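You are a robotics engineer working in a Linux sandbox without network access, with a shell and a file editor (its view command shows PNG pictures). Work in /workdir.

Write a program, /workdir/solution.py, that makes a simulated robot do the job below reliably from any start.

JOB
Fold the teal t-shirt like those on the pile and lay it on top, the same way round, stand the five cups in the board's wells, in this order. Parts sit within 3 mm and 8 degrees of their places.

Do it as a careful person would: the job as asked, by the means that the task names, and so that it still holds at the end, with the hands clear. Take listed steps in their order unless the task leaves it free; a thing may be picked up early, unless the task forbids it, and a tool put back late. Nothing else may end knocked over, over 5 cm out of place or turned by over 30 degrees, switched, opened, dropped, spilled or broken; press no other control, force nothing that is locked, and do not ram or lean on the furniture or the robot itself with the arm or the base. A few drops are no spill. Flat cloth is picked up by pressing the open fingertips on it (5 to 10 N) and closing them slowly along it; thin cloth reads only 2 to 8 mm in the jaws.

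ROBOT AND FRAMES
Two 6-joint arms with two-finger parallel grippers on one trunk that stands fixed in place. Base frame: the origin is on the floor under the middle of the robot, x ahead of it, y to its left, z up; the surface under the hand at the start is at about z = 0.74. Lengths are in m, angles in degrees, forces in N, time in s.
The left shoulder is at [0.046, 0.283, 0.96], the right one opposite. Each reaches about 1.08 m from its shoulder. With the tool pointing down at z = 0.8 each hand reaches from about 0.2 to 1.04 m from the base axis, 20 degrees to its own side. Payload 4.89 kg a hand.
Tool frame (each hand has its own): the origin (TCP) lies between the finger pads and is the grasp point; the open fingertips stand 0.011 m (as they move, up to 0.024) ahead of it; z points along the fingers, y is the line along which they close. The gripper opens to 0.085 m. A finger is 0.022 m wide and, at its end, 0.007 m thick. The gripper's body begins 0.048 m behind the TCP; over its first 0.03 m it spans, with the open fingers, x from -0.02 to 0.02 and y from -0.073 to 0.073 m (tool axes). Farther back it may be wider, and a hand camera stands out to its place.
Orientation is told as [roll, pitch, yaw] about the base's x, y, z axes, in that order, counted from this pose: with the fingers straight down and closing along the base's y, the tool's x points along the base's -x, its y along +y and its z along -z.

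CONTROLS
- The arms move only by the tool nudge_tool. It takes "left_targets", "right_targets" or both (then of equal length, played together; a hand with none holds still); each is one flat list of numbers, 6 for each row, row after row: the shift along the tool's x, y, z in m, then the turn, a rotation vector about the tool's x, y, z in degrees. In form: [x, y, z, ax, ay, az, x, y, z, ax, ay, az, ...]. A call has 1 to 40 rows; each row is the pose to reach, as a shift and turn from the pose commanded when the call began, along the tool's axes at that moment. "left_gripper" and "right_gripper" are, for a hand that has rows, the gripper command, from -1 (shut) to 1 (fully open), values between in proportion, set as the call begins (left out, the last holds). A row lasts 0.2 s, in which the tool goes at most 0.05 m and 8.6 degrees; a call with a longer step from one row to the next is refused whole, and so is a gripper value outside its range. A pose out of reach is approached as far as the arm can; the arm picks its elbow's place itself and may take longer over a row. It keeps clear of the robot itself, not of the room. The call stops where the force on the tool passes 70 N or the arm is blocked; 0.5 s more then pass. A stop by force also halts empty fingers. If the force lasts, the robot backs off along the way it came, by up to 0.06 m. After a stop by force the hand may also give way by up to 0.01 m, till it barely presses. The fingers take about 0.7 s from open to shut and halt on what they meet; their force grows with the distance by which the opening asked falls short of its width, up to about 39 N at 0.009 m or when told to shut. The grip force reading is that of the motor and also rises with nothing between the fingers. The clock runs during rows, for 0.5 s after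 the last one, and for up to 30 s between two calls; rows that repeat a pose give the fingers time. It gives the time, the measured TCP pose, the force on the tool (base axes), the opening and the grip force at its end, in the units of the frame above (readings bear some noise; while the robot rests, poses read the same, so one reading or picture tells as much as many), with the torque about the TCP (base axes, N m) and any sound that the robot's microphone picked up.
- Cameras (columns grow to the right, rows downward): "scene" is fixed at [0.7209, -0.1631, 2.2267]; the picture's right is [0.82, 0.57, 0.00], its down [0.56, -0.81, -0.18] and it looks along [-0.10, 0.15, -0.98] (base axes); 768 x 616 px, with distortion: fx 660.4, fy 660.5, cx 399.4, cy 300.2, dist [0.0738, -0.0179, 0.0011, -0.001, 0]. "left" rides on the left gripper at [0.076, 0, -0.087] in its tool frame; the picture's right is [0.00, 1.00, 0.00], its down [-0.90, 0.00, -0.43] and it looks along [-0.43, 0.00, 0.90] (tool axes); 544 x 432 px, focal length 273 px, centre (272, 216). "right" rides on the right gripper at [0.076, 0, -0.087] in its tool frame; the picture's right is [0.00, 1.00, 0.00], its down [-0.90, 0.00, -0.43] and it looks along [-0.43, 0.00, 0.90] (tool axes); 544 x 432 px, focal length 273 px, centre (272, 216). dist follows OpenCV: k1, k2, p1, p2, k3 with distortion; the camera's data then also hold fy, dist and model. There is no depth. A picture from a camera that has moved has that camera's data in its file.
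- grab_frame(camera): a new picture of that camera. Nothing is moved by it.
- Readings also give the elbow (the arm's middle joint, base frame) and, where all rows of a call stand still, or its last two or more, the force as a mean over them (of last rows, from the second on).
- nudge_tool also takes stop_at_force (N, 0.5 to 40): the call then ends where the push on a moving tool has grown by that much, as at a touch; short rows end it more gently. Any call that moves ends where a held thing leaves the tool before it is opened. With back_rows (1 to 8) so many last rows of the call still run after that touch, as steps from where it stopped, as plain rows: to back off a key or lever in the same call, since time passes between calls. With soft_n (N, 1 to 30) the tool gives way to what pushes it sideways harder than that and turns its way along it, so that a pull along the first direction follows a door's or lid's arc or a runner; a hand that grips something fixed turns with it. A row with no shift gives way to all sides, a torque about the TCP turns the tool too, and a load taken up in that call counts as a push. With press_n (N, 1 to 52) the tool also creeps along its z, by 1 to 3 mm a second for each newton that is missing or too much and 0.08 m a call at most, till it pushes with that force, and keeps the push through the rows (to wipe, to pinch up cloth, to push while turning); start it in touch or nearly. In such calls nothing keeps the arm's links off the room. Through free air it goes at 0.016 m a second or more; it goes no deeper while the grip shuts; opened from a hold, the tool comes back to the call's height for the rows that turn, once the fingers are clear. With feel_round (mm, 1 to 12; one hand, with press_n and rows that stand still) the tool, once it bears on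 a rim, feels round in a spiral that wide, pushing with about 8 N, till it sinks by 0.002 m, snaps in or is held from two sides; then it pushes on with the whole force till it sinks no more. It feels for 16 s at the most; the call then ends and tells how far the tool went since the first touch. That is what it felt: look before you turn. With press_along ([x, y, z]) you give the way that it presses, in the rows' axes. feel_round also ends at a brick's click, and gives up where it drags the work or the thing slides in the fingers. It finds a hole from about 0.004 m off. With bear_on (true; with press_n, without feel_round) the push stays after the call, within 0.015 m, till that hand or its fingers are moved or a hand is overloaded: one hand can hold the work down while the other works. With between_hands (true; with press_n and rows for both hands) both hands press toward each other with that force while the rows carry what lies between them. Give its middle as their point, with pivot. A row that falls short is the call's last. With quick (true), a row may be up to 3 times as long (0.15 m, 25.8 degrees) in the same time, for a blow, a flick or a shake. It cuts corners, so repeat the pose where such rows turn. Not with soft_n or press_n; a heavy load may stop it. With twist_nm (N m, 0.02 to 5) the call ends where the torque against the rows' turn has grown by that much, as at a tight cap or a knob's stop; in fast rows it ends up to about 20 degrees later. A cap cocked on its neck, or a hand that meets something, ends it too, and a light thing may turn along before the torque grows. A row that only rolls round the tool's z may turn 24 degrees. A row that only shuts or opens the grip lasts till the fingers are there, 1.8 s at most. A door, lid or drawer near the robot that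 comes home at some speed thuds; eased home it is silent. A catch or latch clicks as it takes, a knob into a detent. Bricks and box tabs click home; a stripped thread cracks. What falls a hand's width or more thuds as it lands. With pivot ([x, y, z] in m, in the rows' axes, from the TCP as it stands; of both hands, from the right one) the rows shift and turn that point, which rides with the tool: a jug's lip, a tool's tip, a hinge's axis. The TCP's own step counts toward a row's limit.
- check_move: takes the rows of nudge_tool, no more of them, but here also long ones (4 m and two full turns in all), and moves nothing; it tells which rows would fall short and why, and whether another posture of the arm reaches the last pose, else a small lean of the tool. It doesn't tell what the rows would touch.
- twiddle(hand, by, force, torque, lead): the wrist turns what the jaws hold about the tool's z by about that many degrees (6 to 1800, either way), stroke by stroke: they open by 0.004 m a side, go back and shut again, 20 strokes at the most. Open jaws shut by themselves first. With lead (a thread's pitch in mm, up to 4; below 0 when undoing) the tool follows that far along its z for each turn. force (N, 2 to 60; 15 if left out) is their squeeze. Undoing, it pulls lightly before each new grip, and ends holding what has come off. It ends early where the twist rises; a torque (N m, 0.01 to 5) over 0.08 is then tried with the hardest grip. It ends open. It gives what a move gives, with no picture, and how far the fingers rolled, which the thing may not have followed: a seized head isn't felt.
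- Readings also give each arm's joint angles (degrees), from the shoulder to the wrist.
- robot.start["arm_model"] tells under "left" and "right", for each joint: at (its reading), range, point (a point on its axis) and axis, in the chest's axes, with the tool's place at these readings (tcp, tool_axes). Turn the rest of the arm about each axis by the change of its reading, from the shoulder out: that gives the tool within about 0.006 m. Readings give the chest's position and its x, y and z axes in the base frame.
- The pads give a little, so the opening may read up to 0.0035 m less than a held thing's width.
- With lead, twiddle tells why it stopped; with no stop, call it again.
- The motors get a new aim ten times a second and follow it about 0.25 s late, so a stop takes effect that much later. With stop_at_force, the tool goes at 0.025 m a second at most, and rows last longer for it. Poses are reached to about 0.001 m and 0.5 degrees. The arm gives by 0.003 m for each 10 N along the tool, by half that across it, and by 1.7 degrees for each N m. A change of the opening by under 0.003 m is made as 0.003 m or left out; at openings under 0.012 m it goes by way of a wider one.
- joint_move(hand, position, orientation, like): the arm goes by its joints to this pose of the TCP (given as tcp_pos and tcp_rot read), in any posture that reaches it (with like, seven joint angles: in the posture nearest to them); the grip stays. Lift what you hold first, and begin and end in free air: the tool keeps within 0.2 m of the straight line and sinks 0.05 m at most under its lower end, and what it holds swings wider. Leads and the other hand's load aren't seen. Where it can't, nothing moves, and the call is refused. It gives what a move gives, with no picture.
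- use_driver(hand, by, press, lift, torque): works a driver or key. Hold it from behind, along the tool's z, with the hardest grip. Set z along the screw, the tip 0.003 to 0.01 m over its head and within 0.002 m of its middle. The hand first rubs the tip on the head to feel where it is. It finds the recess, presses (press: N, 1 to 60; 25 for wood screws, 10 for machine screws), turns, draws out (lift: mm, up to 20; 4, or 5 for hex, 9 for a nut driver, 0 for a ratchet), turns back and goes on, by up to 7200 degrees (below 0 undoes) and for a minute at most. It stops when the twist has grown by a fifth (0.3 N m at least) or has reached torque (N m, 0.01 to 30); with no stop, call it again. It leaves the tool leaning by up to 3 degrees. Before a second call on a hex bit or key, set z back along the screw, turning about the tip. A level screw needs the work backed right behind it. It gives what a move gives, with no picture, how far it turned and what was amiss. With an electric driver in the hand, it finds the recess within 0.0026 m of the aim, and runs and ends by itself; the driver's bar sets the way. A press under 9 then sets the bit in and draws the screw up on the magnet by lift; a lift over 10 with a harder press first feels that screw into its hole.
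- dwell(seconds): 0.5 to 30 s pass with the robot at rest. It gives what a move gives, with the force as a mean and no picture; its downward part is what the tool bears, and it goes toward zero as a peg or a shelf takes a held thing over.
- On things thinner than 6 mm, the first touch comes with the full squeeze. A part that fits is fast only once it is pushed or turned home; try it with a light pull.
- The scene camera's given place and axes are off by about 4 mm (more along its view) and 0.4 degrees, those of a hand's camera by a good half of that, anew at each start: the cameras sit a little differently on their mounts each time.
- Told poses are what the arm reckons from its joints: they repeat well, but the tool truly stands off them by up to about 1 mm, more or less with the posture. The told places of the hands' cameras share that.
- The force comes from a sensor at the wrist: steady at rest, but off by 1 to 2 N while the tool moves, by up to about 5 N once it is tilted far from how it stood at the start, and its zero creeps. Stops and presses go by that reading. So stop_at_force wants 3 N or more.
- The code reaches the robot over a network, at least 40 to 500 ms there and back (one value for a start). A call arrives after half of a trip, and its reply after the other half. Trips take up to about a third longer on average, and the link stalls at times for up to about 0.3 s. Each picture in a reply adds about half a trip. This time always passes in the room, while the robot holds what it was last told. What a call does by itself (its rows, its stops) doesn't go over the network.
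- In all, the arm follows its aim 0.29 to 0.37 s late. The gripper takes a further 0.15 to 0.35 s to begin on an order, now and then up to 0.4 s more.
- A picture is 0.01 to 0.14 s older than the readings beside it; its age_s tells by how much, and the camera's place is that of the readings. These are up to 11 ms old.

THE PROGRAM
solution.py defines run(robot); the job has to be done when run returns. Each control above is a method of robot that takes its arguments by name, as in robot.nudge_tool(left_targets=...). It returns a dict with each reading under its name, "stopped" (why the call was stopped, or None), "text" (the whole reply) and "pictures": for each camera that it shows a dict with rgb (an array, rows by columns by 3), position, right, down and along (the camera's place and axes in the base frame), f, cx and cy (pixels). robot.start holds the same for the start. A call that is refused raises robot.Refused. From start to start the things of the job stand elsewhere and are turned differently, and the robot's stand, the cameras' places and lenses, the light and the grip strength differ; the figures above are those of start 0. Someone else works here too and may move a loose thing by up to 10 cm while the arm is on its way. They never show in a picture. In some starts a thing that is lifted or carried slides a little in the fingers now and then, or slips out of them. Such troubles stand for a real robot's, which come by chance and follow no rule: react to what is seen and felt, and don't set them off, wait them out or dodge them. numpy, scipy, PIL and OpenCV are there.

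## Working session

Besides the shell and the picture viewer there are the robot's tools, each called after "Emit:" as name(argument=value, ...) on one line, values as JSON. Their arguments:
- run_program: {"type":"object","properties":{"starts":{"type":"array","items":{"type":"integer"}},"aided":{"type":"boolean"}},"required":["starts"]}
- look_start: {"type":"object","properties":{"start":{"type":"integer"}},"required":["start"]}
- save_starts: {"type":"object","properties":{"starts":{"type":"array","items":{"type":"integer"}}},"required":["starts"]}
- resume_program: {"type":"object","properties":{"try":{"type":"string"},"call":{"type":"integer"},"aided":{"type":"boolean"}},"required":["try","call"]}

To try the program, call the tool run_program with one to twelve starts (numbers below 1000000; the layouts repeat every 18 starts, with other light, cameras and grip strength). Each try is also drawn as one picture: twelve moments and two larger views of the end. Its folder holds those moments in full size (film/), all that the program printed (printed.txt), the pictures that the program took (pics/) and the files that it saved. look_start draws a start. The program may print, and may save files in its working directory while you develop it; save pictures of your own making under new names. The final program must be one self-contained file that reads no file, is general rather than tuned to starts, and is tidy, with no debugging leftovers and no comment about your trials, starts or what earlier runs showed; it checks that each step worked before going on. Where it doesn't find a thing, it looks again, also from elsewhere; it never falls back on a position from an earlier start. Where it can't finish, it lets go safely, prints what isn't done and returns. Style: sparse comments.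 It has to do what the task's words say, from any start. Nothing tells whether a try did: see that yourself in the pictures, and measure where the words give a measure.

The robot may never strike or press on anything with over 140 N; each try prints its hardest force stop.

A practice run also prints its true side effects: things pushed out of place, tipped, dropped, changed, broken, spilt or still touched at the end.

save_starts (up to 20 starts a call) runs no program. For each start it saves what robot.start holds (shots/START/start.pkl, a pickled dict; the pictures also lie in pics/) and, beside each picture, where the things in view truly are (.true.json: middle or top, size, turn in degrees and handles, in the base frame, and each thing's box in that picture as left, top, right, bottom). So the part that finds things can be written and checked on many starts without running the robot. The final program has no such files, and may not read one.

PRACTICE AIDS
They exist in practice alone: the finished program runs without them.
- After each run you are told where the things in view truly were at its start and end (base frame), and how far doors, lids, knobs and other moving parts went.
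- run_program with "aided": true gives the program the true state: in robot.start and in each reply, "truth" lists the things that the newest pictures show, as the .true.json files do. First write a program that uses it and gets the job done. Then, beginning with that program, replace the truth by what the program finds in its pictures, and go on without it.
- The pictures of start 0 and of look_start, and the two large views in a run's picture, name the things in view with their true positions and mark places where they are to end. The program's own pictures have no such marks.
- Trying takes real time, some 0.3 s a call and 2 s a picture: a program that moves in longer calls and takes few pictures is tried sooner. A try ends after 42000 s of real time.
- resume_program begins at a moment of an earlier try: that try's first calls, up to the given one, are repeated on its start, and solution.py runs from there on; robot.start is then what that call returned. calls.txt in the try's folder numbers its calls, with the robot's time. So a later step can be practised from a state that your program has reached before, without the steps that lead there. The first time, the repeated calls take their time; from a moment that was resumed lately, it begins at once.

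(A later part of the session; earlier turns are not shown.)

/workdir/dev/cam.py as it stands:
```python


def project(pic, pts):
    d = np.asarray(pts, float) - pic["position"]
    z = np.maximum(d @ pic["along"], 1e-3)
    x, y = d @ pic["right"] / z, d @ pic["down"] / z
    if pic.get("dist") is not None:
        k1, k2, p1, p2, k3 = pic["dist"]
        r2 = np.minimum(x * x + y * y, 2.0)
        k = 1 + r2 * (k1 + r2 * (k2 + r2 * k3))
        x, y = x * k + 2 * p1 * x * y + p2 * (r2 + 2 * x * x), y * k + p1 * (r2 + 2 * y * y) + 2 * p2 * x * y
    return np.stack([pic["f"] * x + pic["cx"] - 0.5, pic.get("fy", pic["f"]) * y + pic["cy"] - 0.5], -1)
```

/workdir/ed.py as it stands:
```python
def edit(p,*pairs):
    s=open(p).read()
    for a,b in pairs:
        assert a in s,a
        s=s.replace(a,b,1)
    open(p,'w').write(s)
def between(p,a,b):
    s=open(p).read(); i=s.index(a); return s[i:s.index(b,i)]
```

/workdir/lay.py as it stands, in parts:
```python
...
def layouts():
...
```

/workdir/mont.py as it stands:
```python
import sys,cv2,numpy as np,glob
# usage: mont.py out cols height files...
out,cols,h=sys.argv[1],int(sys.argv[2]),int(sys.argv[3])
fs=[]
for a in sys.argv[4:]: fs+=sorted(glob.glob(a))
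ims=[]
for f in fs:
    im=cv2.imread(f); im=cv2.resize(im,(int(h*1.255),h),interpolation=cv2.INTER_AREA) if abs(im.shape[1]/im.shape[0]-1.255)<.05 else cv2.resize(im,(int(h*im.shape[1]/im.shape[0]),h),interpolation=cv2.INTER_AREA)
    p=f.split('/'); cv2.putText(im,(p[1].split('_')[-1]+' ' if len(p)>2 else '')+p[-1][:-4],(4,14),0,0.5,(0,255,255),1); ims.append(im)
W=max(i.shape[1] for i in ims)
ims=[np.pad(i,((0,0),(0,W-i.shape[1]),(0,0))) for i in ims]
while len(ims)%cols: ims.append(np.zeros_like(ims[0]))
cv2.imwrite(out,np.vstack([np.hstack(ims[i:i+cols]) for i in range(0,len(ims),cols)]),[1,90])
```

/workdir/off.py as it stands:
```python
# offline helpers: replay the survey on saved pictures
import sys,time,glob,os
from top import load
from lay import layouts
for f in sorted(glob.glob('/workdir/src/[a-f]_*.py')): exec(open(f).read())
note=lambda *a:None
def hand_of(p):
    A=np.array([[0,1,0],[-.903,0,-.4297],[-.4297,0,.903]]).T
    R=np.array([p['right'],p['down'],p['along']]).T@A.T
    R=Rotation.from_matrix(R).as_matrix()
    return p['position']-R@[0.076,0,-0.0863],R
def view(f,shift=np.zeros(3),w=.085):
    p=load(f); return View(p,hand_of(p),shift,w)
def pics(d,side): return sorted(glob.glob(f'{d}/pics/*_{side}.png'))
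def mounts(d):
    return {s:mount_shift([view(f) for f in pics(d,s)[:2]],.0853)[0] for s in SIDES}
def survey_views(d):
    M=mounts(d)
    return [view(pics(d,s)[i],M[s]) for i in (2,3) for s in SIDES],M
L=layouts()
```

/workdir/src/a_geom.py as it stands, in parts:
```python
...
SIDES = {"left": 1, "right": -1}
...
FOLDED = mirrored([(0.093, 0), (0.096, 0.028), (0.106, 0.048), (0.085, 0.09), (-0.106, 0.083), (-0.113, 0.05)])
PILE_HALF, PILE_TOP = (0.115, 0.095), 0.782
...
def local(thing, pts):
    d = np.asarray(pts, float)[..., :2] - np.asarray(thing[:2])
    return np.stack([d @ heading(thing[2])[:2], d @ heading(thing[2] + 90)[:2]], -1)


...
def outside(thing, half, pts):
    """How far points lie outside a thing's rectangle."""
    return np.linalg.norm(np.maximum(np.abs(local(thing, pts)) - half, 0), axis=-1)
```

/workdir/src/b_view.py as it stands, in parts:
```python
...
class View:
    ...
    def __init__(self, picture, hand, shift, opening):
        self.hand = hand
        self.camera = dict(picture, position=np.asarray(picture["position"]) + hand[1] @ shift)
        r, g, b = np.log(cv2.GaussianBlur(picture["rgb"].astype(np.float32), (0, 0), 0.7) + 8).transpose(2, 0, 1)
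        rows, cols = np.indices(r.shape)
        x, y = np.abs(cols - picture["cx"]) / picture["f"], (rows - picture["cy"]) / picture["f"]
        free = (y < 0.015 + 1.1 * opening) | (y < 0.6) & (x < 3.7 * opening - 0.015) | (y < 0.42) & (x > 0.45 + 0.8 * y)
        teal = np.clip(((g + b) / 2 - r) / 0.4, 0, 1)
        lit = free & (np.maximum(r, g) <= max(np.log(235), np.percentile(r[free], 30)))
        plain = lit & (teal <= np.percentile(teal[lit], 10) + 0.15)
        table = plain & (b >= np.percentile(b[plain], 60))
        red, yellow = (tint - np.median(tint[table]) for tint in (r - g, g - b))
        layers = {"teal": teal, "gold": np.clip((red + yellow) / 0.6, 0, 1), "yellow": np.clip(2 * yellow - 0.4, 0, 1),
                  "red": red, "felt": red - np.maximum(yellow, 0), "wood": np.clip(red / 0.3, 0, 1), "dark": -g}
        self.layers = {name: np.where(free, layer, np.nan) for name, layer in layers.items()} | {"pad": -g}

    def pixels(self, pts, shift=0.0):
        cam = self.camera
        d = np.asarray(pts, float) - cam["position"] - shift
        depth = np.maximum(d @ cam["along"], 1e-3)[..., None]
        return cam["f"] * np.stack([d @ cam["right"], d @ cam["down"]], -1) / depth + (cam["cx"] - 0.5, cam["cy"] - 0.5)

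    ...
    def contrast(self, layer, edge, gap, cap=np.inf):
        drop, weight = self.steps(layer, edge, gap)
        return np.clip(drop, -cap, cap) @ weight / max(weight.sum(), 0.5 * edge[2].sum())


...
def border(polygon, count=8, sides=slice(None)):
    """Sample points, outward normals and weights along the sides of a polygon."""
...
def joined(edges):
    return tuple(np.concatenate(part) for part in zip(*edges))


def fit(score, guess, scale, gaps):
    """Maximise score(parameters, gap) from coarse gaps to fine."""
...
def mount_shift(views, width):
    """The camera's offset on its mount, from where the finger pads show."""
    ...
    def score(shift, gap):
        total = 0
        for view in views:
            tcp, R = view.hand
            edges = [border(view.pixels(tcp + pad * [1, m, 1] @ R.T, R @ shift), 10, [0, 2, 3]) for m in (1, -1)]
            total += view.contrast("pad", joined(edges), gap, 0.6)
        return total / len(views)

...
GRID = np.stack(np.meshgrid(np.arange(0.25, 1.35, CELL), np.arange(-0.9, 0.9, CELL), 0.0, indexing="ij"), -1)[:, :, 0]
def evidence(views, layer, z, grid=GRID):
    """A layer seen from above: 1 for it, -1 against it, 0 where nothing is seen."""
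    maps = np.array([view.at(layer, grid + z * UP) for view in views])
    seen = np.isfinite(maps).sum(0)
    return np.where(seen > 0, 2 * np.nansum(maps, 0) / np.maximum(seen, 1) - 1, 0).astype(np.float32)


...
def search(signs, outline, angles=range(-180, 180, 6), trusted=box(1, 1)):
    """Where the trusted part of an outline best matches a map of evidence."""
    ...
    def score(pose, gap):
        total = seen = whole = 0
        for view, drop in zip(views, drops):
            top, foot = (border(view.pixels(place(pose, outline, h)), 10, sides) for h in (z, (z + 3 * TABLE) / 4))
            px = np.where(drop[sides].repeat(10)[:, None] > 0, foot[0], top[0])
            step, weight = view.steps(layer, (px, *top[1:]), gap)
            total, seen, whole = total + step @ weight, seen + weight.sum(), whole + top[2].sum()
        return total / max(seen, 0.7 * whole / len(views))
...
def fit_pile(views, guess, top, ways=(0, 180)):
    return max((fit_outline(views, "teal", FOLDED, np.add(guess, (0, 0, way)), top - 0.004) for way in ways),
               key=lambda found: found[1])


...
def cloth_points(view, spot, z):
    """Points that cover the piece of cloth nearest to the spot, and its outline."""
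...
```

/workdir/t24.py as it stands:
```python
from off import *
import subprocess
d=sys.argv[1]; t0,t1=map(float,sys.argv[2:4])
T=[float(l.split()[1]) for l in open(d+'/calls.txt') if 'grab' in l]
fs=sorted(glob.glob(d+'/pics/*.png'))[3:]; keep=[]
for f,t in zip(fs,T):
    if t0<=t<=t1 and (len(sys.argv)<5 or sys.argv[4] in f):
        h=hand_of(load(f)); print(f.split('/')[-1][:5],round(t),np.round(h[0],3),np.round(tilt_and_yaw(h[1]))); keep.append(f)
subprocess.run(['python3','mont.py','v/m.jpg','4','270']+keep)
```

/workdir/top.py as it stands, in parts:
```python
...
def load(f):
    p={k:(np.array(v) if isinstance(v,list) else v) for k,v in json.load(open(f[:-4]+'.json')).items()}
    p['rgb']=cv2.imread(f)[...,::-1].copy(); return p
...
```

```bash
cd /workdir && cat > t33.py <<'E'
from off import *
d=sys.argv[1]; s=sys.argv[2]
fs=pics(d,s)[:2]; views=[view(f) for f in fs]
sh,sc=mount_shift(views,.0853); print(sh,sc)
pad = np.array([(0.011, 0.001, -0.035), (0.011, 0.001, 0), (0.011, 0, 0), (-0.011, 0, 0),(-0.011, 0, -0.023)]) + [0, .0853 / 2, 0.0098]
out=[]
for f,v in zip(fs,views):
    im=cv2.imread(f); K=4
    im=cv2.resize(im,None,fx=K,fy=K,interpolation=cv2.INTER_CUBIC)
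    tcp,R=v.hand
    for shift,col in ((sh,(0,0,255)),(np.zeros(3),(0,255,0))):
        for m in (1,-1):
            px=(v.pixels(tcp+pad*[1,m,1]@R.T,R@shift)+.5)*K
            cv2.polylines(im,[px.round().astype(np.int32)],False,col,1)
    out.append(np.hstack([im[240*K:360*K,90*K:200*K],im[240*K:360*K,344*K:454*K]]))
cv2.imwrite('v/m.jpg',np.hstack(out))
E
python3 t33.py runs/042_start367 left
```

```text
[-0.0072271   0.00439349  0.008835  ] 0.32181603293518435
```

View /workdir/v/m.jpg

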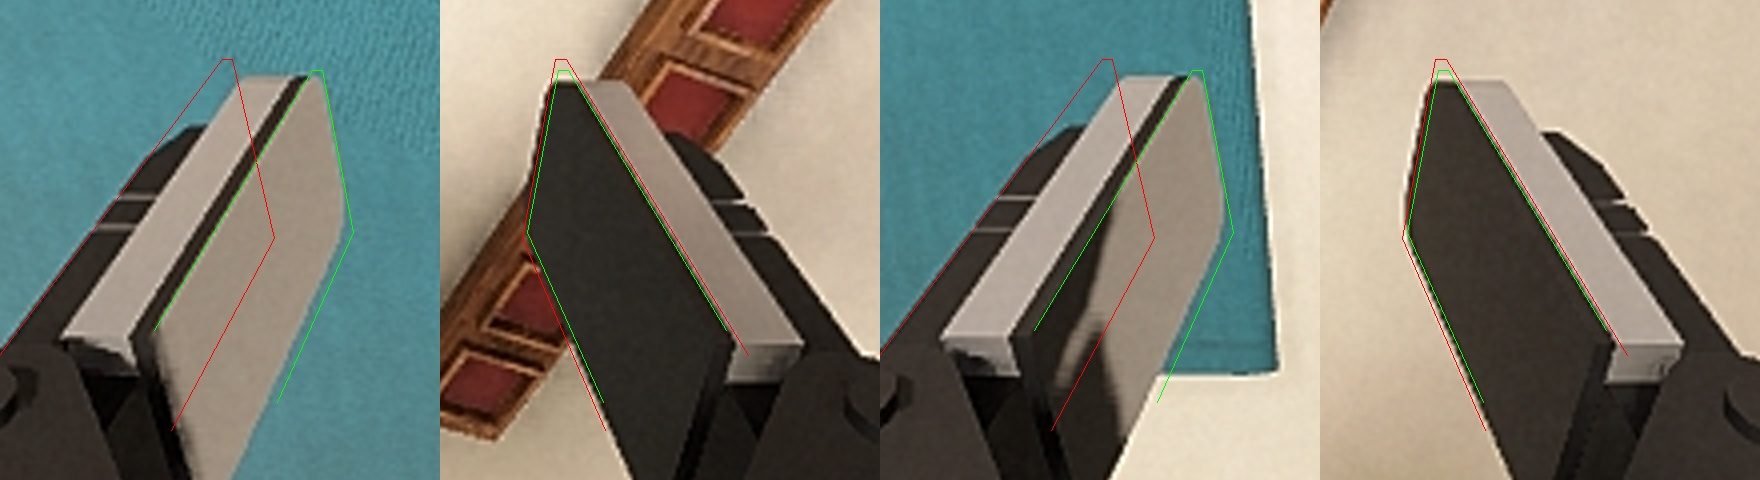

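```bash
cd /workdir && ls shots | wc -l; ls shots | tr '\n' ' '; ls shots/*/pics/*left.png | wc -l; ls -d runs/*/pics | wc -l; for d in runs/*/pics; do n=$(ls $d | wc -l); [ $n -gt 4 ] && echo -n "$(dirname $d | cut -d/ -f2) "; done; grep -n "def mount_shift" -B2 -A18 src/b_view.py; cat top.py | head -20
```

```text
18
0 1 10 11 12 13 14 15 16 17 2 3 4 5 6 7 8 9 18
35
039_start300 039_start308 039_start313 039_start318 039_start320 039_start326 039_start331 039_start334 040_start313 040_start318 040_start319 040_start320 040_start324 040_start331 040_start335 041_start318 041_start322 041_start323 041_start325 041_start331 041_start334 041_start335 041_start349 042_start353 042_start354 042_start355 042_start356 042_start357 042_start358 042_start360 042_start362 042_start363 042_start364 042_start365 042_start367 78-
79-
80:def mount_shift(views, width):
81-    """The camera's offset on its mount, from where the finger pads show."""
82-    pad = np.array([(0.011, 0.001, -0.035), (0.011, 0.001, 0), (0.011, 0, 0), (-0.011, 0, 0),
83-                    (-0.011, 0, -0.023)]) + [0, width / 2, 0.0098]
84-
85-    def score(shift, gap):
86-        total = 0
87-        for view in views:
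88-            tcp, R = view.hand
89-            edges = [border(view.pixels(tcp + pad * [1, m, 1] @ R.T, R @ shift), 10, [0, 2, 3]) for m in (1, -1)]
90-            total += view.contrast("pad", joined(edges), gap, 0.6)
91-        return total / len(views)
92-
93-    grid = itertools.product(*[np.arange(-0.008, 0.009, 0.004)] * 3)
94-    return fit(score, max(map(np.array, grid), key=lambda s: score(s, 6)), [0.0005] * 3, (5, 2.5, 1))
95-
96-
97-CELL = 0.005
98-GRID = np.stack(np.meshgrid(np.arange(0.25, 1.35, CELL), np.arange(-0.9, 0.9, CELL), 0.0, indexing="ij"), -1)[:, :, 0]
# usage: top.py out cols x0 x1 y0 y1 px_per_m files...   (top views; x up, y left; 5 cm ticks)
import sys,json,glob,numpy as np,cv2
exec(open('/workdir/dev/cam.py').read())
def load(f):
    p={k:(np.array(v) if isinstance(v,list) else v) for k,v in json.load(open(f[:-4]+'.json')).items()}
    p['rgb']=cv2.imread(f)[...,::-1].copy(); return p
def topview(p,x0,x1,y0,y1,s,z=0.745):
    xs=x1-(np.arange(int((x1-x0)*s))+.5)/s; ys=y1-(np.arange(int((y1-y0)*s))+.5)/s
    X,Y=np.meshgrid(xs,ys,indexing='ij'); uv=project(p,np.stack([X,Y,X*0+z],-1)).astype(np.float32)
    im=cv2.remap(p['rgb'][...,::-1].copy(),uv[...,0],uv[...,1],cv2.INTER_CUBIC)
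    im=(255*(im/255.)**0.75).astype(np.uint8)
    for x in np.arange(np.ceil(x0*20)/20,x1,.05):
        for y in np.arange(np.ceil(y0*20)/20,y1,.05): cv2.circle(im,(int((y1-y)*s),int((x1-x)*s)),1,(0,0,255),-1)
        if round(x*20)%2==0: cv2.putText(im,f'{x:.1f}',(0,int((x1-x)*s)+4),0,.35,(0,0,255),1)
    for y in np.arange(np.ceil(y0*10)/10,y1,.1): cv2.putText(im,f'{y:.1f}',(int((y1-y)*s)-10,im.shape[0]-3),0,.35,(0,0,255),1)
    return im
if __name__=='__main__':
    import os; Z=float(os.environ.get("Z",.745)); out,cols=sys.argv[1],int(sys.argv[2]); a=list(map(float,sys.argv[3:8])); ims=[]
    for g in sys.argv[8:]:
        for f in sorted(glob.glob(g)):
```

Emit:
save_starts(starts=[9001,9002,9003,9004,9005,9006,9007,9008,9009,9010,9011,9012,9013,9014,9015,9016,9017,9018,9019,9020])

```text
shots/9001: start.pkl, pics/000_scene.true.json, pics/000_right.true.json, pics/000_left.true.json
shots/9002: start.pkl, pics/000_scene.true.json, pics/000_right.true.json, pics/000_left.true.json
shots/9003: start.pkl, pics/000_scene.true.json, pics/000_right.true.json, pics/000_left.true.json
shots/9004: start.pkl, pics/000_scene.true.json, pics/000_right.true.json, pics/000_left.true.json
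shots/9005: start.pkl, pics/000_scene.true.json, pics/000_right.true.json, pics/000_left.true.json
shots/9006: start.pkl, pics/000_scene.true.json, pics/000_right.true.json, pics/000_left.true.json
shots/9007: start.pkl, pics/000_scene.true.json, pics/000_right.true.json, pics/000_left.true.json
shots/9008: start.pkl, pics/000_scene.true.json, pics/000_right.true.json, pics/000_left.true.json
shots/9009: start.pkl, pics/000_scene.true.json, pics/000_right.true.json, pics/000_left.true.json
shots/9010: start.pkl, pics/000_scene.true.json, pics/000_right.true.json, pics/000_left.true.json
shots/9011: start.pkl, pics/000_scene.true.json, pics/000_right.true.json, pics/000_left.true.json
shots/9012: start.pkl, pics/000_scene.true.json, pics/000_right.true.json, pics/000_left.true.json
shots/9013: start.pkl, pics/000_scene.true.json, pics/000_right.true.json, pics/000_left.true.json
shots/9014: start.pkl, pics/000_scene.true.json, pics/000_right.true.json, pics/000_left.true.json
shots/9015: start.pkl, pics/000_scene.true.json, pics/000_right.true.json, pics/000_left.true.json
shots/9016: start.pkl, pics/000_scene.true.json, pics/000_right.true.json, pics/000_left.true.json
shots/9017: start.pkl, pics/000_scene.true.json, pics/000_right.true.json, pics/000_left.true.json
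shots/9018: start.pkl, pics/000_scene.true.json, pics/000_right.true.json, pics/000_left.true.json
shots/9019: start.pkl, pics/000_scene.true.json, pics/000_right.true.json, pics/000_left.true.json
shots/9020: start.pkl, pics/000_scene.true.json, pics/000_right.true.json, pics/000_left.true.json
```

Emit:
save_starts(starts=[9021,9022,9023,9024,9025,9026,9027,9028,9029,9030,9031,9032,9033,9034,9035,9036,9037,9038,9039,9040])

```text
shots/9021: start.pkl, pics/000_scene.true.json, pics/000_right.true.json, pics/000_left.true.json
shots/9022: start.pkl, pics/000_scene.true.json, pics/000_right.true.json, pics/000_left.true.json
shots/9023: start.pkl, pics/000_scene.true.json, pics/000_right.true.json, pics/000_left.true.json
shots/9024: start.pkl, pics/000_scene.true.json, pics/000_right.true.json, pics/000_left.true.json
shots/9025: start.pkl, pics/000_scene.true.json, pics/000_right.true.json, pics/000_left.true.json
shots/9026: start.pkl, pics/000_scene.true.json, pics/000_right.true.json, pics/000_left.true.json
shots/9027: start.pkl, pics/000_scene.true.json, pics/000_right.true.json, pics/000_left.true.json
shots/9028: start.pkl, pics/000_scene.true.json, pics/000_right.true.json, pics/000_left.true.json
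shots/9029: start.pkl, pics/000_scene.true.json, pics/000_right.true.json, pics/000_left.true.json
shots/9030: start.pkl, pics/000_scene.true.json, pics/000_right.true.json, pics/000_left.true.json
shots/9031: start.pkl, pics/000_scene.true.json, pics/000_right.true.json, pics/000_left.true.json
shots/9032: start.pkl, pics/000_scene.true.json, pics/000_right.true.json, pics/000_left.true.json
shots/9033: start.pkl, pics/000_scene.true.json, pics/000_right.true.json, pics/000_left.true.json
shots/9034: start.pkl, pics/000_scene.true.json, pics/000_right.true.json, pics/000_left.true.json
shots/9035: start.pkl, pics/000_scene.true.json, pics/000_right.true.json, pics/000_left.true.json
shots/9036: start.pkl, pics/000_scene.true.json, pics/000_right.true.json, pics/000_left.true.json
shots/9037: start.pkl, pics/000_scene.true.json, pics/000_right.true.json, pics/000_left.true.json
shots/9038: start.pkl, pics/000_scene.true.json, pics/000_right.true.json, pics/000_left.true.json
shots/9039: start.pkl, pics/000_scene.true.json, pics/000_right.true.json, pics/000_left.true.json
shots/9040: start.pkl, pics/000_scene.true.json, pics/000_right.true.json, pics/000_left.true.json
```

```bash
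cd /workdir; mkdir -p keep/cal; for d in runs/*/pics; do n=$(dirname $d | cut -d/ -f2); mkdir -p keep/cal/$n/pics; for s in left right; do for f in $(ls $d/*_$s.png | head -4); do cp $f ${f%.png}.json keep/cal/$n/pics/; done; done; done; du -sh keep/cal
```

```text
85M	keep/cal
```

```bash
cd /workdir && nproc; cat > t34.py <<'E'
from off import *
from multiprocessing import Pool
import pickle
def one(a):
    d,s=a
    views=[view(f) for f in pics(d,s)[:2]]
    return d,s,*mount_shift(views,.0853)
if __name__=='__main__':
    ds=sorted(glob.glob('keep/cal/*'))+sorted(glob.glob('shots/*'))
    seen={}; 
    for d in ds: seen[d.split('start')[-1].split('/')[-1]]=d
    R=Pool(6).map(one,[(d,s) for d in seen.values() for s in SIDES])
    pickle.dump(R,open(sys.argv[1],'wb'))
    S=np.array([r[2] for r in R])*1000; sc=np.array([r[3] for r in R])
    print(len(R),'median',np.median(S,0).round(1),'mad-sd',(1.48*np.median(abs(S-np.median(S,0)),0)).round(1),'sd',S.std(0).round(1), np.percentile(sc,[0,5,10,25,50,100]).round(2))
    for r in sorted(R,key=lambda r:r[3])[:int(sys.argv[2])]: print(r[0],r[1],(1000*r[2]).round(1),round(r[3],2))
E
time python3 t34.py /tmp/old.pkl 24
```

```text
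2
170 median [-0.6 -0.2 -0.5] mad-sd [1.9 1.5 2.3] sd [1.9 1.4 2.7] [0.32 0.48 0.5  0.53 0.55 0.59]
keep/cal/042_start367 left [-7.2  4.4  8.8] 0.32
keep/cal/041_start335 left [-7.5  3.6  3.8] 0.34
shots/9014 right [-7.5  3.5  6.5] 0.35
shots/9003 right [-3.7  0.1  3.8] 0.4
shots/9027 right [ 0.3 -1.3  3.4] 0.43
keep/cal/039_start326 right [0.7 0.9 4.6] 0.44
shots/16 right [-0.6 -0.5  0.1] 0.45
shots/13 left [-1.5 -1.6 -2. ] 0.47
keep/cal/041_start335 right [ 1.   1.8 -2.9] 0.47
keep/cal/042_start353 right [-0.2  0.3 -1.3] 0.48
shots/3 left [-6.   0.5  5.5] 0.48
shots/9020 left [-3.  -1.   2.7] 0.48
keep/cal/042_start358 right [ 2.2 -1.3  1. ] 0.48
shots/4 right [-3.6 -1.1 -1.2] 0.48
shots/2 left [-1.1 -2.4 -0.2] 0.49
shots/9031 right [ 1.2  0.1 -1.5] 0.5
shots/9001 left [-0.7 -1.3 -0.9] 0.5
keep/cal/041_start349 left [ 0.3 -1.9 -2.1] 0.5
shots/2 right [ 0.7 -0.7 -2.5] 0.51
keep/cal/039_start300 left [-3.  -3.5 -0.2] 0.51
shots/9006 right [ 3.   1.1 -8.2] 0.51
shots/9007 right [-2.2  0.3  3.5] 0.51
shots/9015 right [-1.2  0.1 -1.3] 0.51
shots/0 left [-0.4 -1.5 -2.8] 0.51
real	0m15.745s
user	0m27.431s
sys	0m2.494s
```

```bash
cd /workdir && cp -r src keep/src_c && python3 - <<'E'
from ed import *
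edit('src/b_view.py',
(''' for name, layer in layers.items()} | {"pad": -g}''',''' for name, layer in layers.items()} | {"r": r, "g": g}'''),
('''            edges = [border(view.pixels(tcp + pad * [1, m, 1] @ R.T, R @ shift), 10, [0, 2, 3]) for m in (1, -1)]
            total += view.contrast("pad", joined(edges), gap, 0.6)
        return total / len(views)
''','''            shapes = [view.pixels(tcp + pad * [1, m, 1] @ R.T, R @ shift) for m in (1, -1)]
            seam, rim = (joined([border(shape, 10, sides) for shape in shapes]) for sides in ([0], [2, 3]))
            # A pad is darker than its finger, but its face may be lit more brightly than what lies behind it.
            steps = np.append(-view.steps("g", seam, gap)[0], np.abs([view.steps(c, rim, gap)[0] for c in "rg"]).max(0))
            total += np.average(np.clip(steps, -0.6, 0.6), weights=np.append(seam[2], rim[2]))
        return total / len(views) - 150 * shift @ shift
'''),
('''    grid = itertools.product(*[np.arange(-0.008, 0.009, 0.004)] * 3)
    return fit(score, max(map(np.array, grid), key=lambda s: score(s, 6)), [0.0005] * 3, (5, 2.5, 1))
''','''    grid = np.array(list(itertools.product(np.arange(-0.006, 0.007, 0.003), repeat=3)))
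    seeds = sorted(grid, key=lambda shift: -score(shift, 5))[:3]
    return max((fit(score, seed, [0.0005] * 3, (4, 2, 1)) for seed in seeds), key=lambda found: found[1])
'''))
E
time python3 t34.py /tmp/new.pkl 12; python3 - <<'E'
import pickle,numpy as np
a=pickle.load(open('/tmp/old.pkl','rb'));b=pickle.load(open('/tmp/new.pkl','rb'))
D=np.array([y[2]-x[2] for x,y in zip(a,b)])*1000
print(np.median(D,0).round(2),(1.48*np.median(abs(D-np.median(D,0)),0)).round(2))
for x,y,d in zip(a,b,D):
    if abs(d).max()>1: print(x[0],x[1],(1000*x[2]).round(1),(1000*y[2]).round(1),round(x[3],2),round(y[3],2))
E
```

```text
170 median [-0.6 -0.2 -0.6] mad-sd [1.8 1.5 2.1] sd [1.7 1.3 2.5] [0.47 0.5  0.52 0.53 0.55 0.59]
shots/9027 right [ 0.4 -1.4 -2.1] 0.47
shots/3 left [-6.   0.5  5.5] 0.47
shots/13 left [-1.5 -1.6 -1.3] 0.48
keep/cal/042_start353 right [-0.2  0.3 -1.2] 0.48
keep/cal/042_start358 right [ 2.2 -1.3  1. ] 0.48
shots/4 right [-3.5 -1.1 -1.2] 0.49
shots/9020 left [-2.9 -1.   3. ] 0.5
shots/9031 right [ 1.2  0.1 -1.5] 0.5
shots/9006 right [ 3.   1.1 -8.2] 0.5
keep/cal/042_start367 left [-0.9  0.5 -0.5] 0.5
shots/2 left [-1.1 -2.4 -0.1] 0.5
keep/cal/041_start349 left [ 0.3 -1.9 -2.1] 0.51
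[-0. -0.  0.] [0.01 0.01 0.04]
keep/cal/039_start326 right [0.7 0.9 4.6] [0.7 0.9 2.1] 0.44 0.51
keep/cal/041_start335 left [-7.5  3.6  3.8] [-1.4 -0.3 -4.3] 0.34 0.53
keep/cal/042_start367 left [-7.2  4.4  8.8] [-0.9  0.5 -0.5] 0.32 0.5
shots/16 right [-0.6 -0.5  0.1] [-0.5 -0.5 -2.1] 0.45 0.56
shots/9003 right [-3.7  0.1  3.8] [-3.4 -0.1  1.3] 0.4 0.51
shots/9014 right [-7.5  3.5  6.5] [-1.2 -0.5 -2.8] 0.35 0.51
shots/9027 right [ 0.3 -1.3  3.4] [ 0.4 -1.4 -2.1] 0.43 0.47
real	0m51.482s
user	1m38.576s
sys	0m1.767s
```

```bash
cd /workdir; tail -3 runs/042_start356/calls.txt; python3 t24.py runs/042_start356 150 400 right | head -30; python3 -c "
from lay import layouts
L=layouts(); print(L[14])" | cut -c1-1500
```

```text
385 731.3 s nudge_tool
386 731.5 s grab_frame
387 734.1 s nudge_tool
114_r 156 [ 0.909 -0.392  1.042] [ -2.  -7. -18.]
123_r 174 [ 0.904 -0.344  1.04 ] [ -1. -10.  -7.]
131_r 192 [ 0.903 -0.297  1.04 ] [  1. -10.   5.]
139_r 210 [ 0.891 -0.254  1.041] [  3. -10.  15.]
148_r 228 [ 0.877 -0.201  1.04 ] [  3. -10.  15.]
154_r 236 [ 0.717 -0.021  0.852] [ 33. -10. 103.]
170_r 263 [ 0.876 -0.2    1.04 ] [  3. -10.  16.]
178_r 281 [ 0.887 -0.25   1.041] [  2. -10.   9.]
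187_r 299 [ 0.894 -0.283  1.044] [-0. -7. -1.]
189_r 300 [ 0.893 -0.284  1.043] [-0. -7. -1.]
191_r 302 [ 0.841 -0.284  1.134] [  0. -10.  -1.]
199_r 322 [ 0.88  -0.309  1.042] [-1. -7. -6.]
201_r 324 [ 0.88  -0.309  1.043] [-1. -7. -6.]
203_r 326 [ 0.851 -0.306  1.138] [-1. -7. -6.]
206_r 330 [ 0.753 -0.483  0.853] [ 0.  0. 36.]
225_r 369 [ 0.881 -0.347  1.045] [-0. -4. -7.]
227_r 371 [ 0.882 -0.346  1.045] [-0. -4. -7.]
229_r 373 [ 0.834 -0.34   1.139] [-1. -7. -8.]
237_r 391 [ 0.882 -0.394  1.045] [ 0. -1. -8.]
239_r 393 [ 0.882 -0.394  1.044] [-0. -1. -8.]
241_r 395 [ 0.84  -0.387  1.142] [-1. -4. -8.]
{'dir': '/workdir/runs/014_start32', 'neck': array([ 0.631, -0.05 ,  0.742]), 'pile': array([ 0.948, -0.406,  0.771]), 'pile_az': -19.0, 'board': array([0.825, 0.417, 0.75 ]), 'board_az': -46.0, 'cups': [(array([ 0.609, -0.536,  0.771]), -117.0), (array([ 0.635, -0.357,  0.771]), -172.0), (array([ 0.751, -0.486,  0.771]), -144.0), (array([ 0.669, -0.548,  0.771]), -170.0), (array([ 0.712, -0.405,  0.771]), -97.0)]}
```

View /workdir/v/m.jpg

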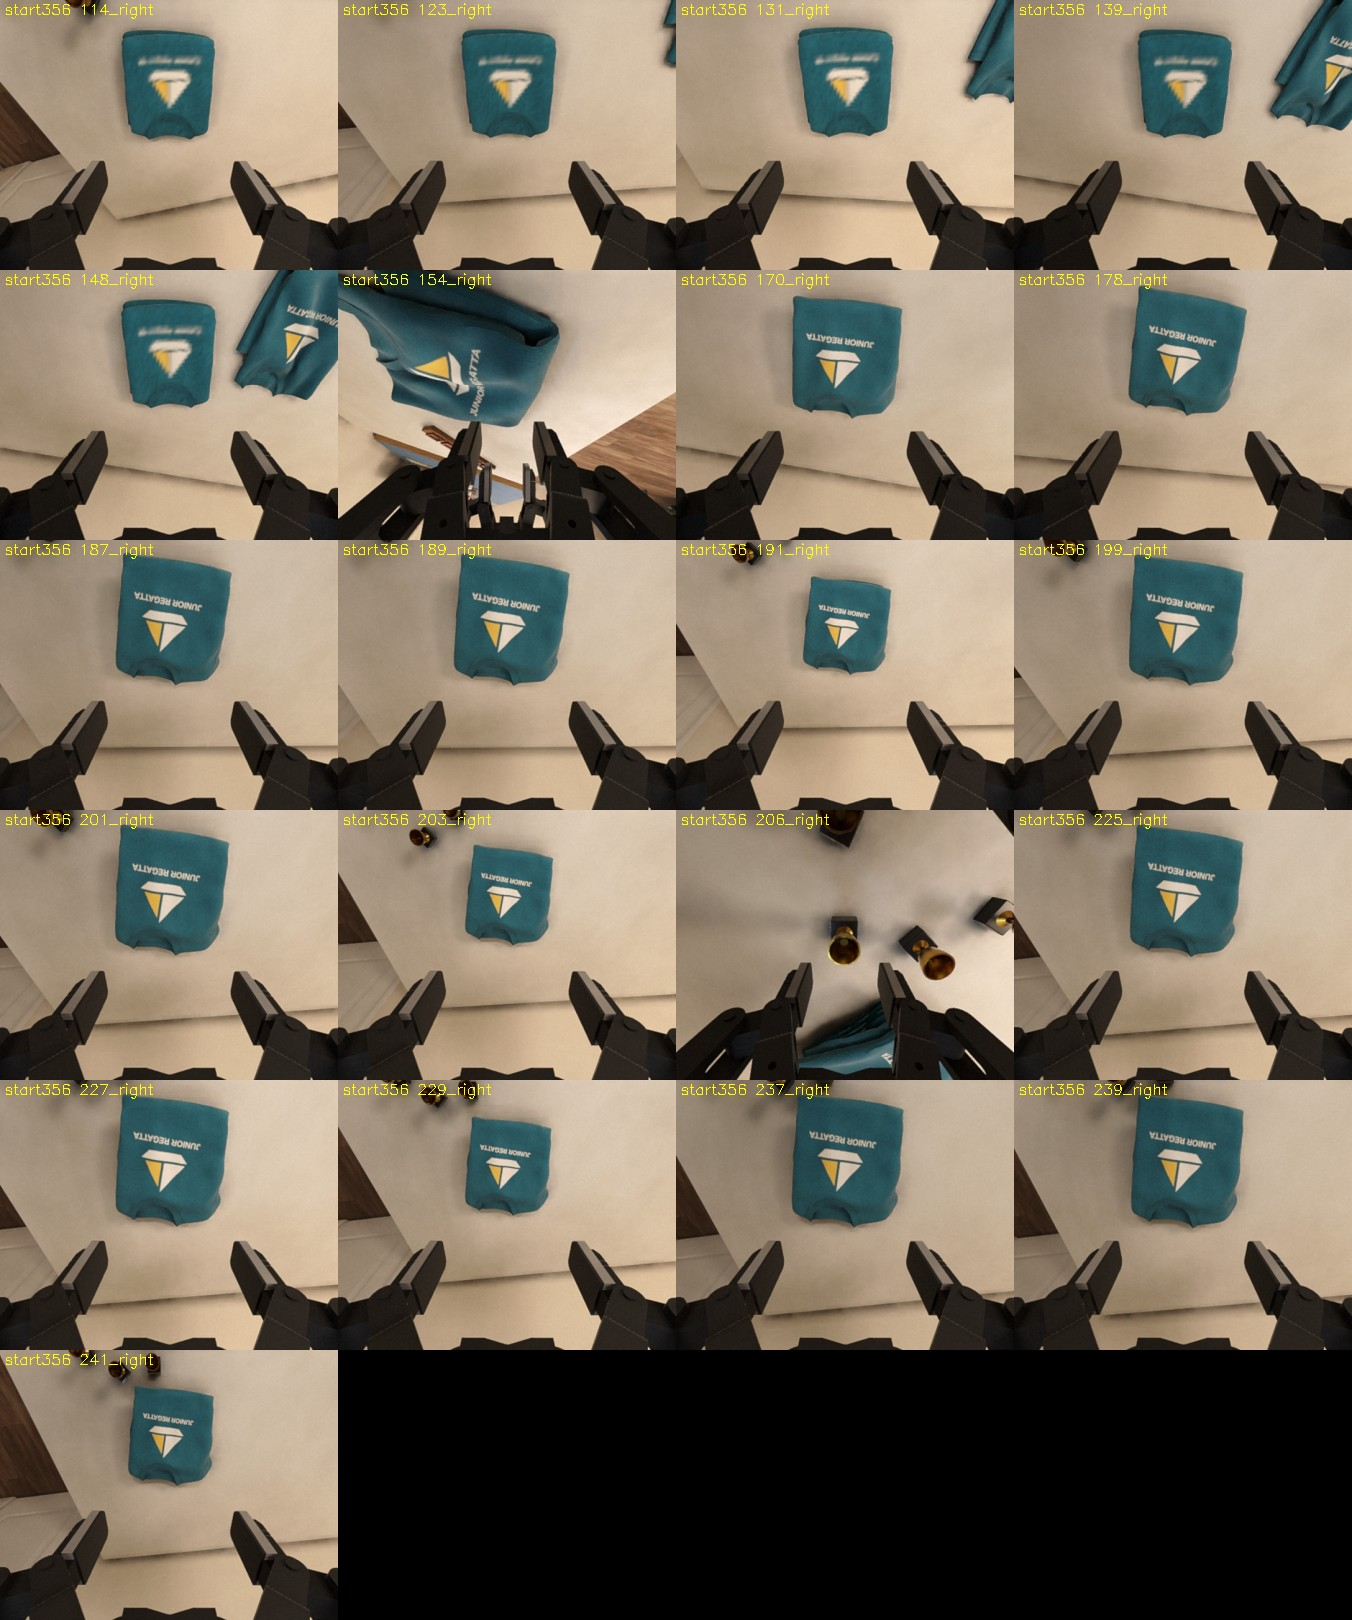

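```bash
cd /workdir && cat endv.py rep4.py; cat > t35.py <<'E'
from off import *
d='runs/042_start356'
M=mounts(d)
pile=np.array([.948,-.406,-19.])
for n in '114 123 131 139 148 170 178 187 191 199 203 225 229 237 241'.split():
    v=view(f'{d}/pics/{n}_right.png',M['right'])
    top=PILE_TOP+(.015 if int(n)>160 else 0)
    cloth=evidence([v],'teal',top); cloth[outside(pile,PILE_HALF,GRID)>.11]=0
    guess=search(cloth,FOLDED,pile[2]+np.arange(-40,41,5))
    p,score=fit_pile([v],guess,top,(0,))
    if score>.3: pile=p
    pts,rim=cloth_points(v,p,top)
    uv=local(p,rim)
    print(n,np.round(guess,3),p.round(3),round(score,2),uv.min(0).round(3),uv.max(0).round(3),pts.mean(0)[:2].round(3))
E
python3 t35.py
```

```text
# usage: endv.py dirs...  -> v/end.jpg : last right-camera view of the pile, rectified, plus the end crop of the scene film
import sys
from off import *
ims=[]
for d in sys.argv[1:]:
    n=int(d.split('start')[1]); l=L[n%18]; pile=np.array([*l['pile'][:2],l['pile_az']])
    best=None
    for f in pics(d,'right')[::-1]:
        p=load(f); a=p['along']-0.257*p['down']; c=p['position']+a*(0.74-p['position'][2])/a[2]
        yaw=tilt_and_yaw(hand_of(p)[1])[2]
        if apart(c,pile)<0.1 and abs(np.linalg.norm(c-p['position'])-.4)<.04 and abs(wrap(yaw-pile[2]))<25: best=f;break
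    if best is None: print('none',d); continue
    v=view(best); p=load(best)
    us=np.arange(.16,-.16,-.001); vs=np.arange(.14,-.14,-.001)
    uv=np.stack(np.meshgrid(us,vs,indexing='ij'),-1)
    px=v.pixels(place(pile,uv,0.80)).astype(np.float32)
    im=cv2.remap(p['rgb'][...,::-1].copy(),px[...,0],px[...,1],cv2.INTER_LINEAR)
    cv2.rectangle(im,(140-95,160-115),(140+95,160+115),(0,255,255),1)
    cv2.putText(im,f"{n} {os.path.basename(best)[:3]}",(3,14),0,.5,(0,0,255),1)
    ims.append(im)
while len(ims)%5 and len(ims)%4 and len(ims)%6: ims.append(np.zeros_like(ims[0]))
c=5 if len(ims)%5==0 else 4 if len(ims)%4==0 else 6
cv2.imwrite('v/end.jpg',np.vstack([np.hstack(ims[i:i+c]) for i in range(0,len(ims),c)]),[1,92])
# usage: rep4.py dirs... -> v/m.jpg : package top views
import sys,glob,os,numpy as np,cv2
from top import load,topview
cells=[]; H=220
for d in sys.argv[1:]:
    fs=sorted(glob.glob(d+'/pics/*_left.png')); P=[(f,load(f)) for f in fs]
    def aim(p):
        a=p['along']-0.257*p['down']; return p['position']+a*(0.75-p['position'][2])/a[2]
    f,p=[(f,p) for f,p in P if p['position'][2]>1.0 and int(f.split('/')[-1][:3])>11 and np.linalg.norm(aim(p)-p['position'])>.555][-1]
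    c=aim(p); im=cv2.resize(topview(p,.66,.96,c[1]-.13,c[1]+.13,H/.3,z=.755),(190,H))
    cv2.putText(im,d.split('/')[-1],(30,14),0,.5,(255,0,0),1); cells.append(im)
while len(cells)%7: cells.append(cells[0]*0)
cv2.imwrite('v/m.jpg',np.vstack([np.hstack(cells[i:i+7]) for i in range(0,len(cells),7)]),[1,88])
114 [  0.945  -0.405 -19.   ] [  0.945  -0.405 -18.36 ] 0.69 [-0.114 -0.087] [0.1   0.088] [ 0.938 -0.403]
123 [ 0.955 -0.345 -8.36 ] [ 0.956 -0.346 -5.956] 0.69 [-0.115 -0.086] [0.099 0.087] [ 0.948 -0.345]
131 [ 0.95  -0.29   9.044] [ 0.951 -0.289  7.387] 0.69 [-0.115 -0.086] [0.099 0.088] [ 0.943 -0.29 ]
139 [ 0.94  -0.235 12.387] [ 0.941 -0.236 14.92 ] 0.69 [-0.115 -0.087] [0.099 0.086] [ 0.933 -0.239]
148 [ 0.925 -0.19  14.92 ] [ 0.927 -0.187 16.175] 0.7 [-0.115 -0.086] [0.1   0.087] [ 0.92  -0.189]
170 [ 0.93  -0.195  6.175] [ 0.926 -0.176 11.967] 0.3 [-0.116 -0.117] [0.109 0.096] [ 0.925 -0.188]
178 [ 0.935 -0.25  -3.825] [ 0.931 -0.226  0.62 ] 0.31 [-0.115 -0.117] [0.114 0.089] [ 0.929 -0.239]
187 [ 0.92  -0.285 -9.38 ] [ 0.92  -0.27  -8.301] 0.25 [-0.113 -0.115] [0.112 0.091] [ 0.918 -0.282]
191 [ 0.92  -0.285 -9.38 ] [ 0.923 -0.27  -7.65 ] 0.31 [-0.119 -0.117] [0.108 0.094] [ 0.918 -0.281]
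199 [  0.91   -0.315 -12.65 ] [ 0.908 -0.296 -7.586] 0.24 [-0.118 -0.125] [0.119 0.086] [ 0.906 -0.311]
203 [  0.91  -0.32 -17.65] [  0.911  -0.301 -12.045] 0.33 [-0.115 -0.116] [0.114 0.099] [ 0.907 -0.31 ]
225 [  0.895  -0.355 -17.045] [  0.896  -0.335 -13.98 ] 0.24 [-0.113 -0.115] [0.117 0.098] [ 0.893 -0.346]
229 [  0.895  -0.355 -17.045] [  0.899  -0.335 -13.271] 0.33 [-0.116 -0.116] [0.115 0.102] [ 0.894 -0.345]
237 [  0.885  -0.4   -18.271] [  0.881  -0.381 -14.272] 0.24 [-0.112 -0.111] [0.118 0.103] [ 0.88 -0.39]
241 [  0.885  -0.4   -18.271] [  0.884  -0.374 -14.076] 0.28 [-0.113 -0.119] [0.118 0.097] [ 0.881 -0.389]
```

View /workdir/v/end.jpg

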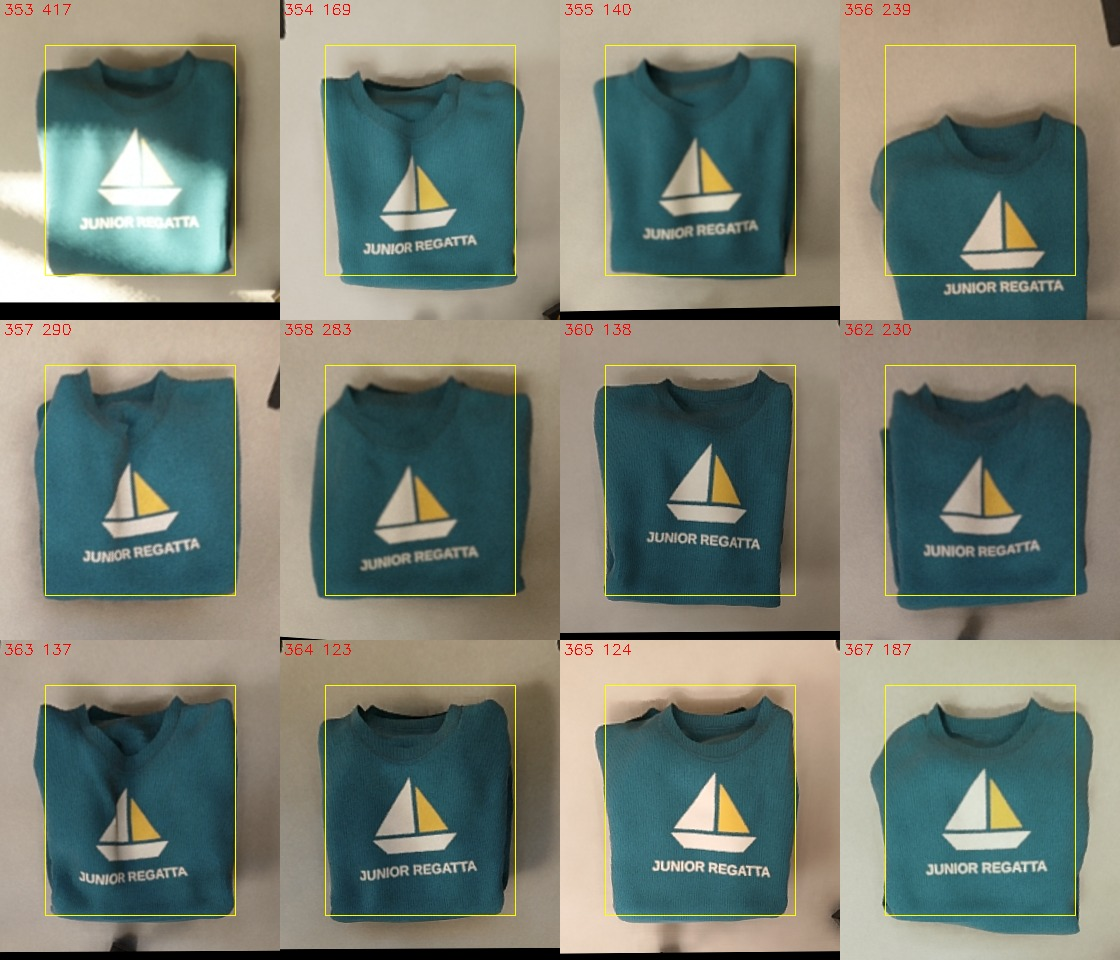

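```bash
cd /workdir && python3 -c "
import json
for t in json.load(open('shots/9001/pics/000_scene.true.json')) if isinstance(json.load(open('shots/9001/pics/000_scene.true.json')),list) else json.load(open('shots/9001/pics/000_scene.true.json')).items(): print(t)" | cut -c1-900; cat rep2.py rep3.py | head -60
```

```text
('time_s', 0.0)
('things', [{'name': 'teal t-shirt', 'centre': [0.684, 0.0, 0.742], 'corners': [[0.915, -0.167, 0.742], [0.916, 0.166, 0.742], [0.569, 0.252, 0.743], [0.569, -0.253, 0.743]], 'top_z': 0.748, 'own_corners': [[0.916, 0.166, 0.742], [0.915, -0.167, 0.742], [0.569, -0.253, 0.743], [0.569, 0.252, 0.743]], 'lies_open': 1.0, 'neck': [0.481, 0.0, 0.742], 'box': [220, 103, 539, 415]}, {'name': 'prize board', 'centre': [0.714, 0.39, 0.75], 'size': [0.054, 0.275, 0.02], 'yaw': -142.0, 'tilt': 0, 'foot_top_z': [0.74, 0.76], 'box': [155, 319, 227, 494]}, {'name': 'prize cup', 'centre': [0.494, -0.275, 0.771], 'size': [0.03, 0.03, 0.062], 'yaw': -141.0, 'tilt': 0, 'foot_top_z': [0.74, 0.802], 'box': [568, 224, 597, 251]}, {'name': 'prize cup', 'centre': [0.628, -0.385, 0.771], 'size': [0.03, 0.03, 0.062], 'yaw': 145.0, 'tilt': 0, 'foot_top_z': [0.74, 0.802], 'box': [562, 121, 591, 151]}, {'name': 'pri
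# usage: rep2.py out dirs... : top views of every high look of the left camera (after the first K)
import sys,glob,os,numpy as np,cv2
from top import load,topview
rows=[]; H=int(os.environ.get('H',330)); N=int(os.environ.get('N',4)); W=float(os.environ.get('W',.21))
for d in sys.argv[2:]:
    fs=sorted(glob.glob(d+'/pics/*_left.png')); P=[(f,load(f)) for f in fs]
    def aim(p):
        a=p['along']-0.257*p['down']; return p['position']+a*(0.75-p['position'][2])/a[2]
    big=[(f,p) for f,p in P if p['position'][2]>1.0 and int(f.split('/')[-1][:3])>11 and np.linalg.norm(aim(p)-p['position'])>.53][-N:]
    ims=[]
    for f,p in big:
        c=aim(p); im=topview(p,c[0]-.27,c[0]+.25,c[1]-W,c[1]+W,H/.52,z=.75); ims.append(cv2.resize(im,(im.shape[1],H)))
    row=np.hstack(ims); cv2.putText(row,d.split('/')[-1],(30,14),0,.5,(255,0,0),1); rows.append(row)
Wd=max(r.shape[1] for r in rows)
cv2.imwrite(sys.argv[1],np.vstack([np.pad(r,((0,0),(0,Wd-r.shape[1]),(0,0))) for r in rows]),[1,88])
# usage: rep3.py dirs... -> v/m.jpg : first fold, strip, package top views (two runs a row)
import sys,glob,os,numpy as np,cv2
from top import load,topview
cells=[]; H=280
for d in sys.argv[1:]:
    fs=sorted(glob.glob(d+'/pics/*_left.png')); P=[(f,load(f)) for f in fs]
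    def aim(p):
        a=p['along']-0.257*p['down']; return p['position']+a*(0.75-p['position'][2])/a[2]
    big=[(f,p) for f,p in P if p['position'][2]>1.0 and int(f.split('/')[-1][:3])>11 and np.linalg.norm(aim(p)-p['position'])>.555][-3:]
    ims=[]
    for k,(f,p) in enumerate(big):
        c=aim(p)
        im=topview(p,c[0]-.23,c[0]+.27,c[1]-(.2,.13)[k],c[1]+.13,H/.5,z=.75) if k<2 else topview(p,.66,.96,c[1]-.14,c[1]+.14,H/.3,z=.755)
        ims.append(cv2.resize(im,(im.shape[1],H)))
    row=np.hstack(ims); cv2.putText(row,d.split('/')[-1],(30,14),0,.5,(255,0,0),1); cells.append(cv2.resize(row,(590,H)))
if len(cells)%2: cells.append(cells[0]*0)
cv2.imwrite('v/m.jpg',np.vstack([np.hstack(cells[i:i+2]) for i in range(0,len(cells),2)]),[1,88])
```

```bash
cd /workdir && python3 rep3.py runs/042_*
```

```text
(no output)
```

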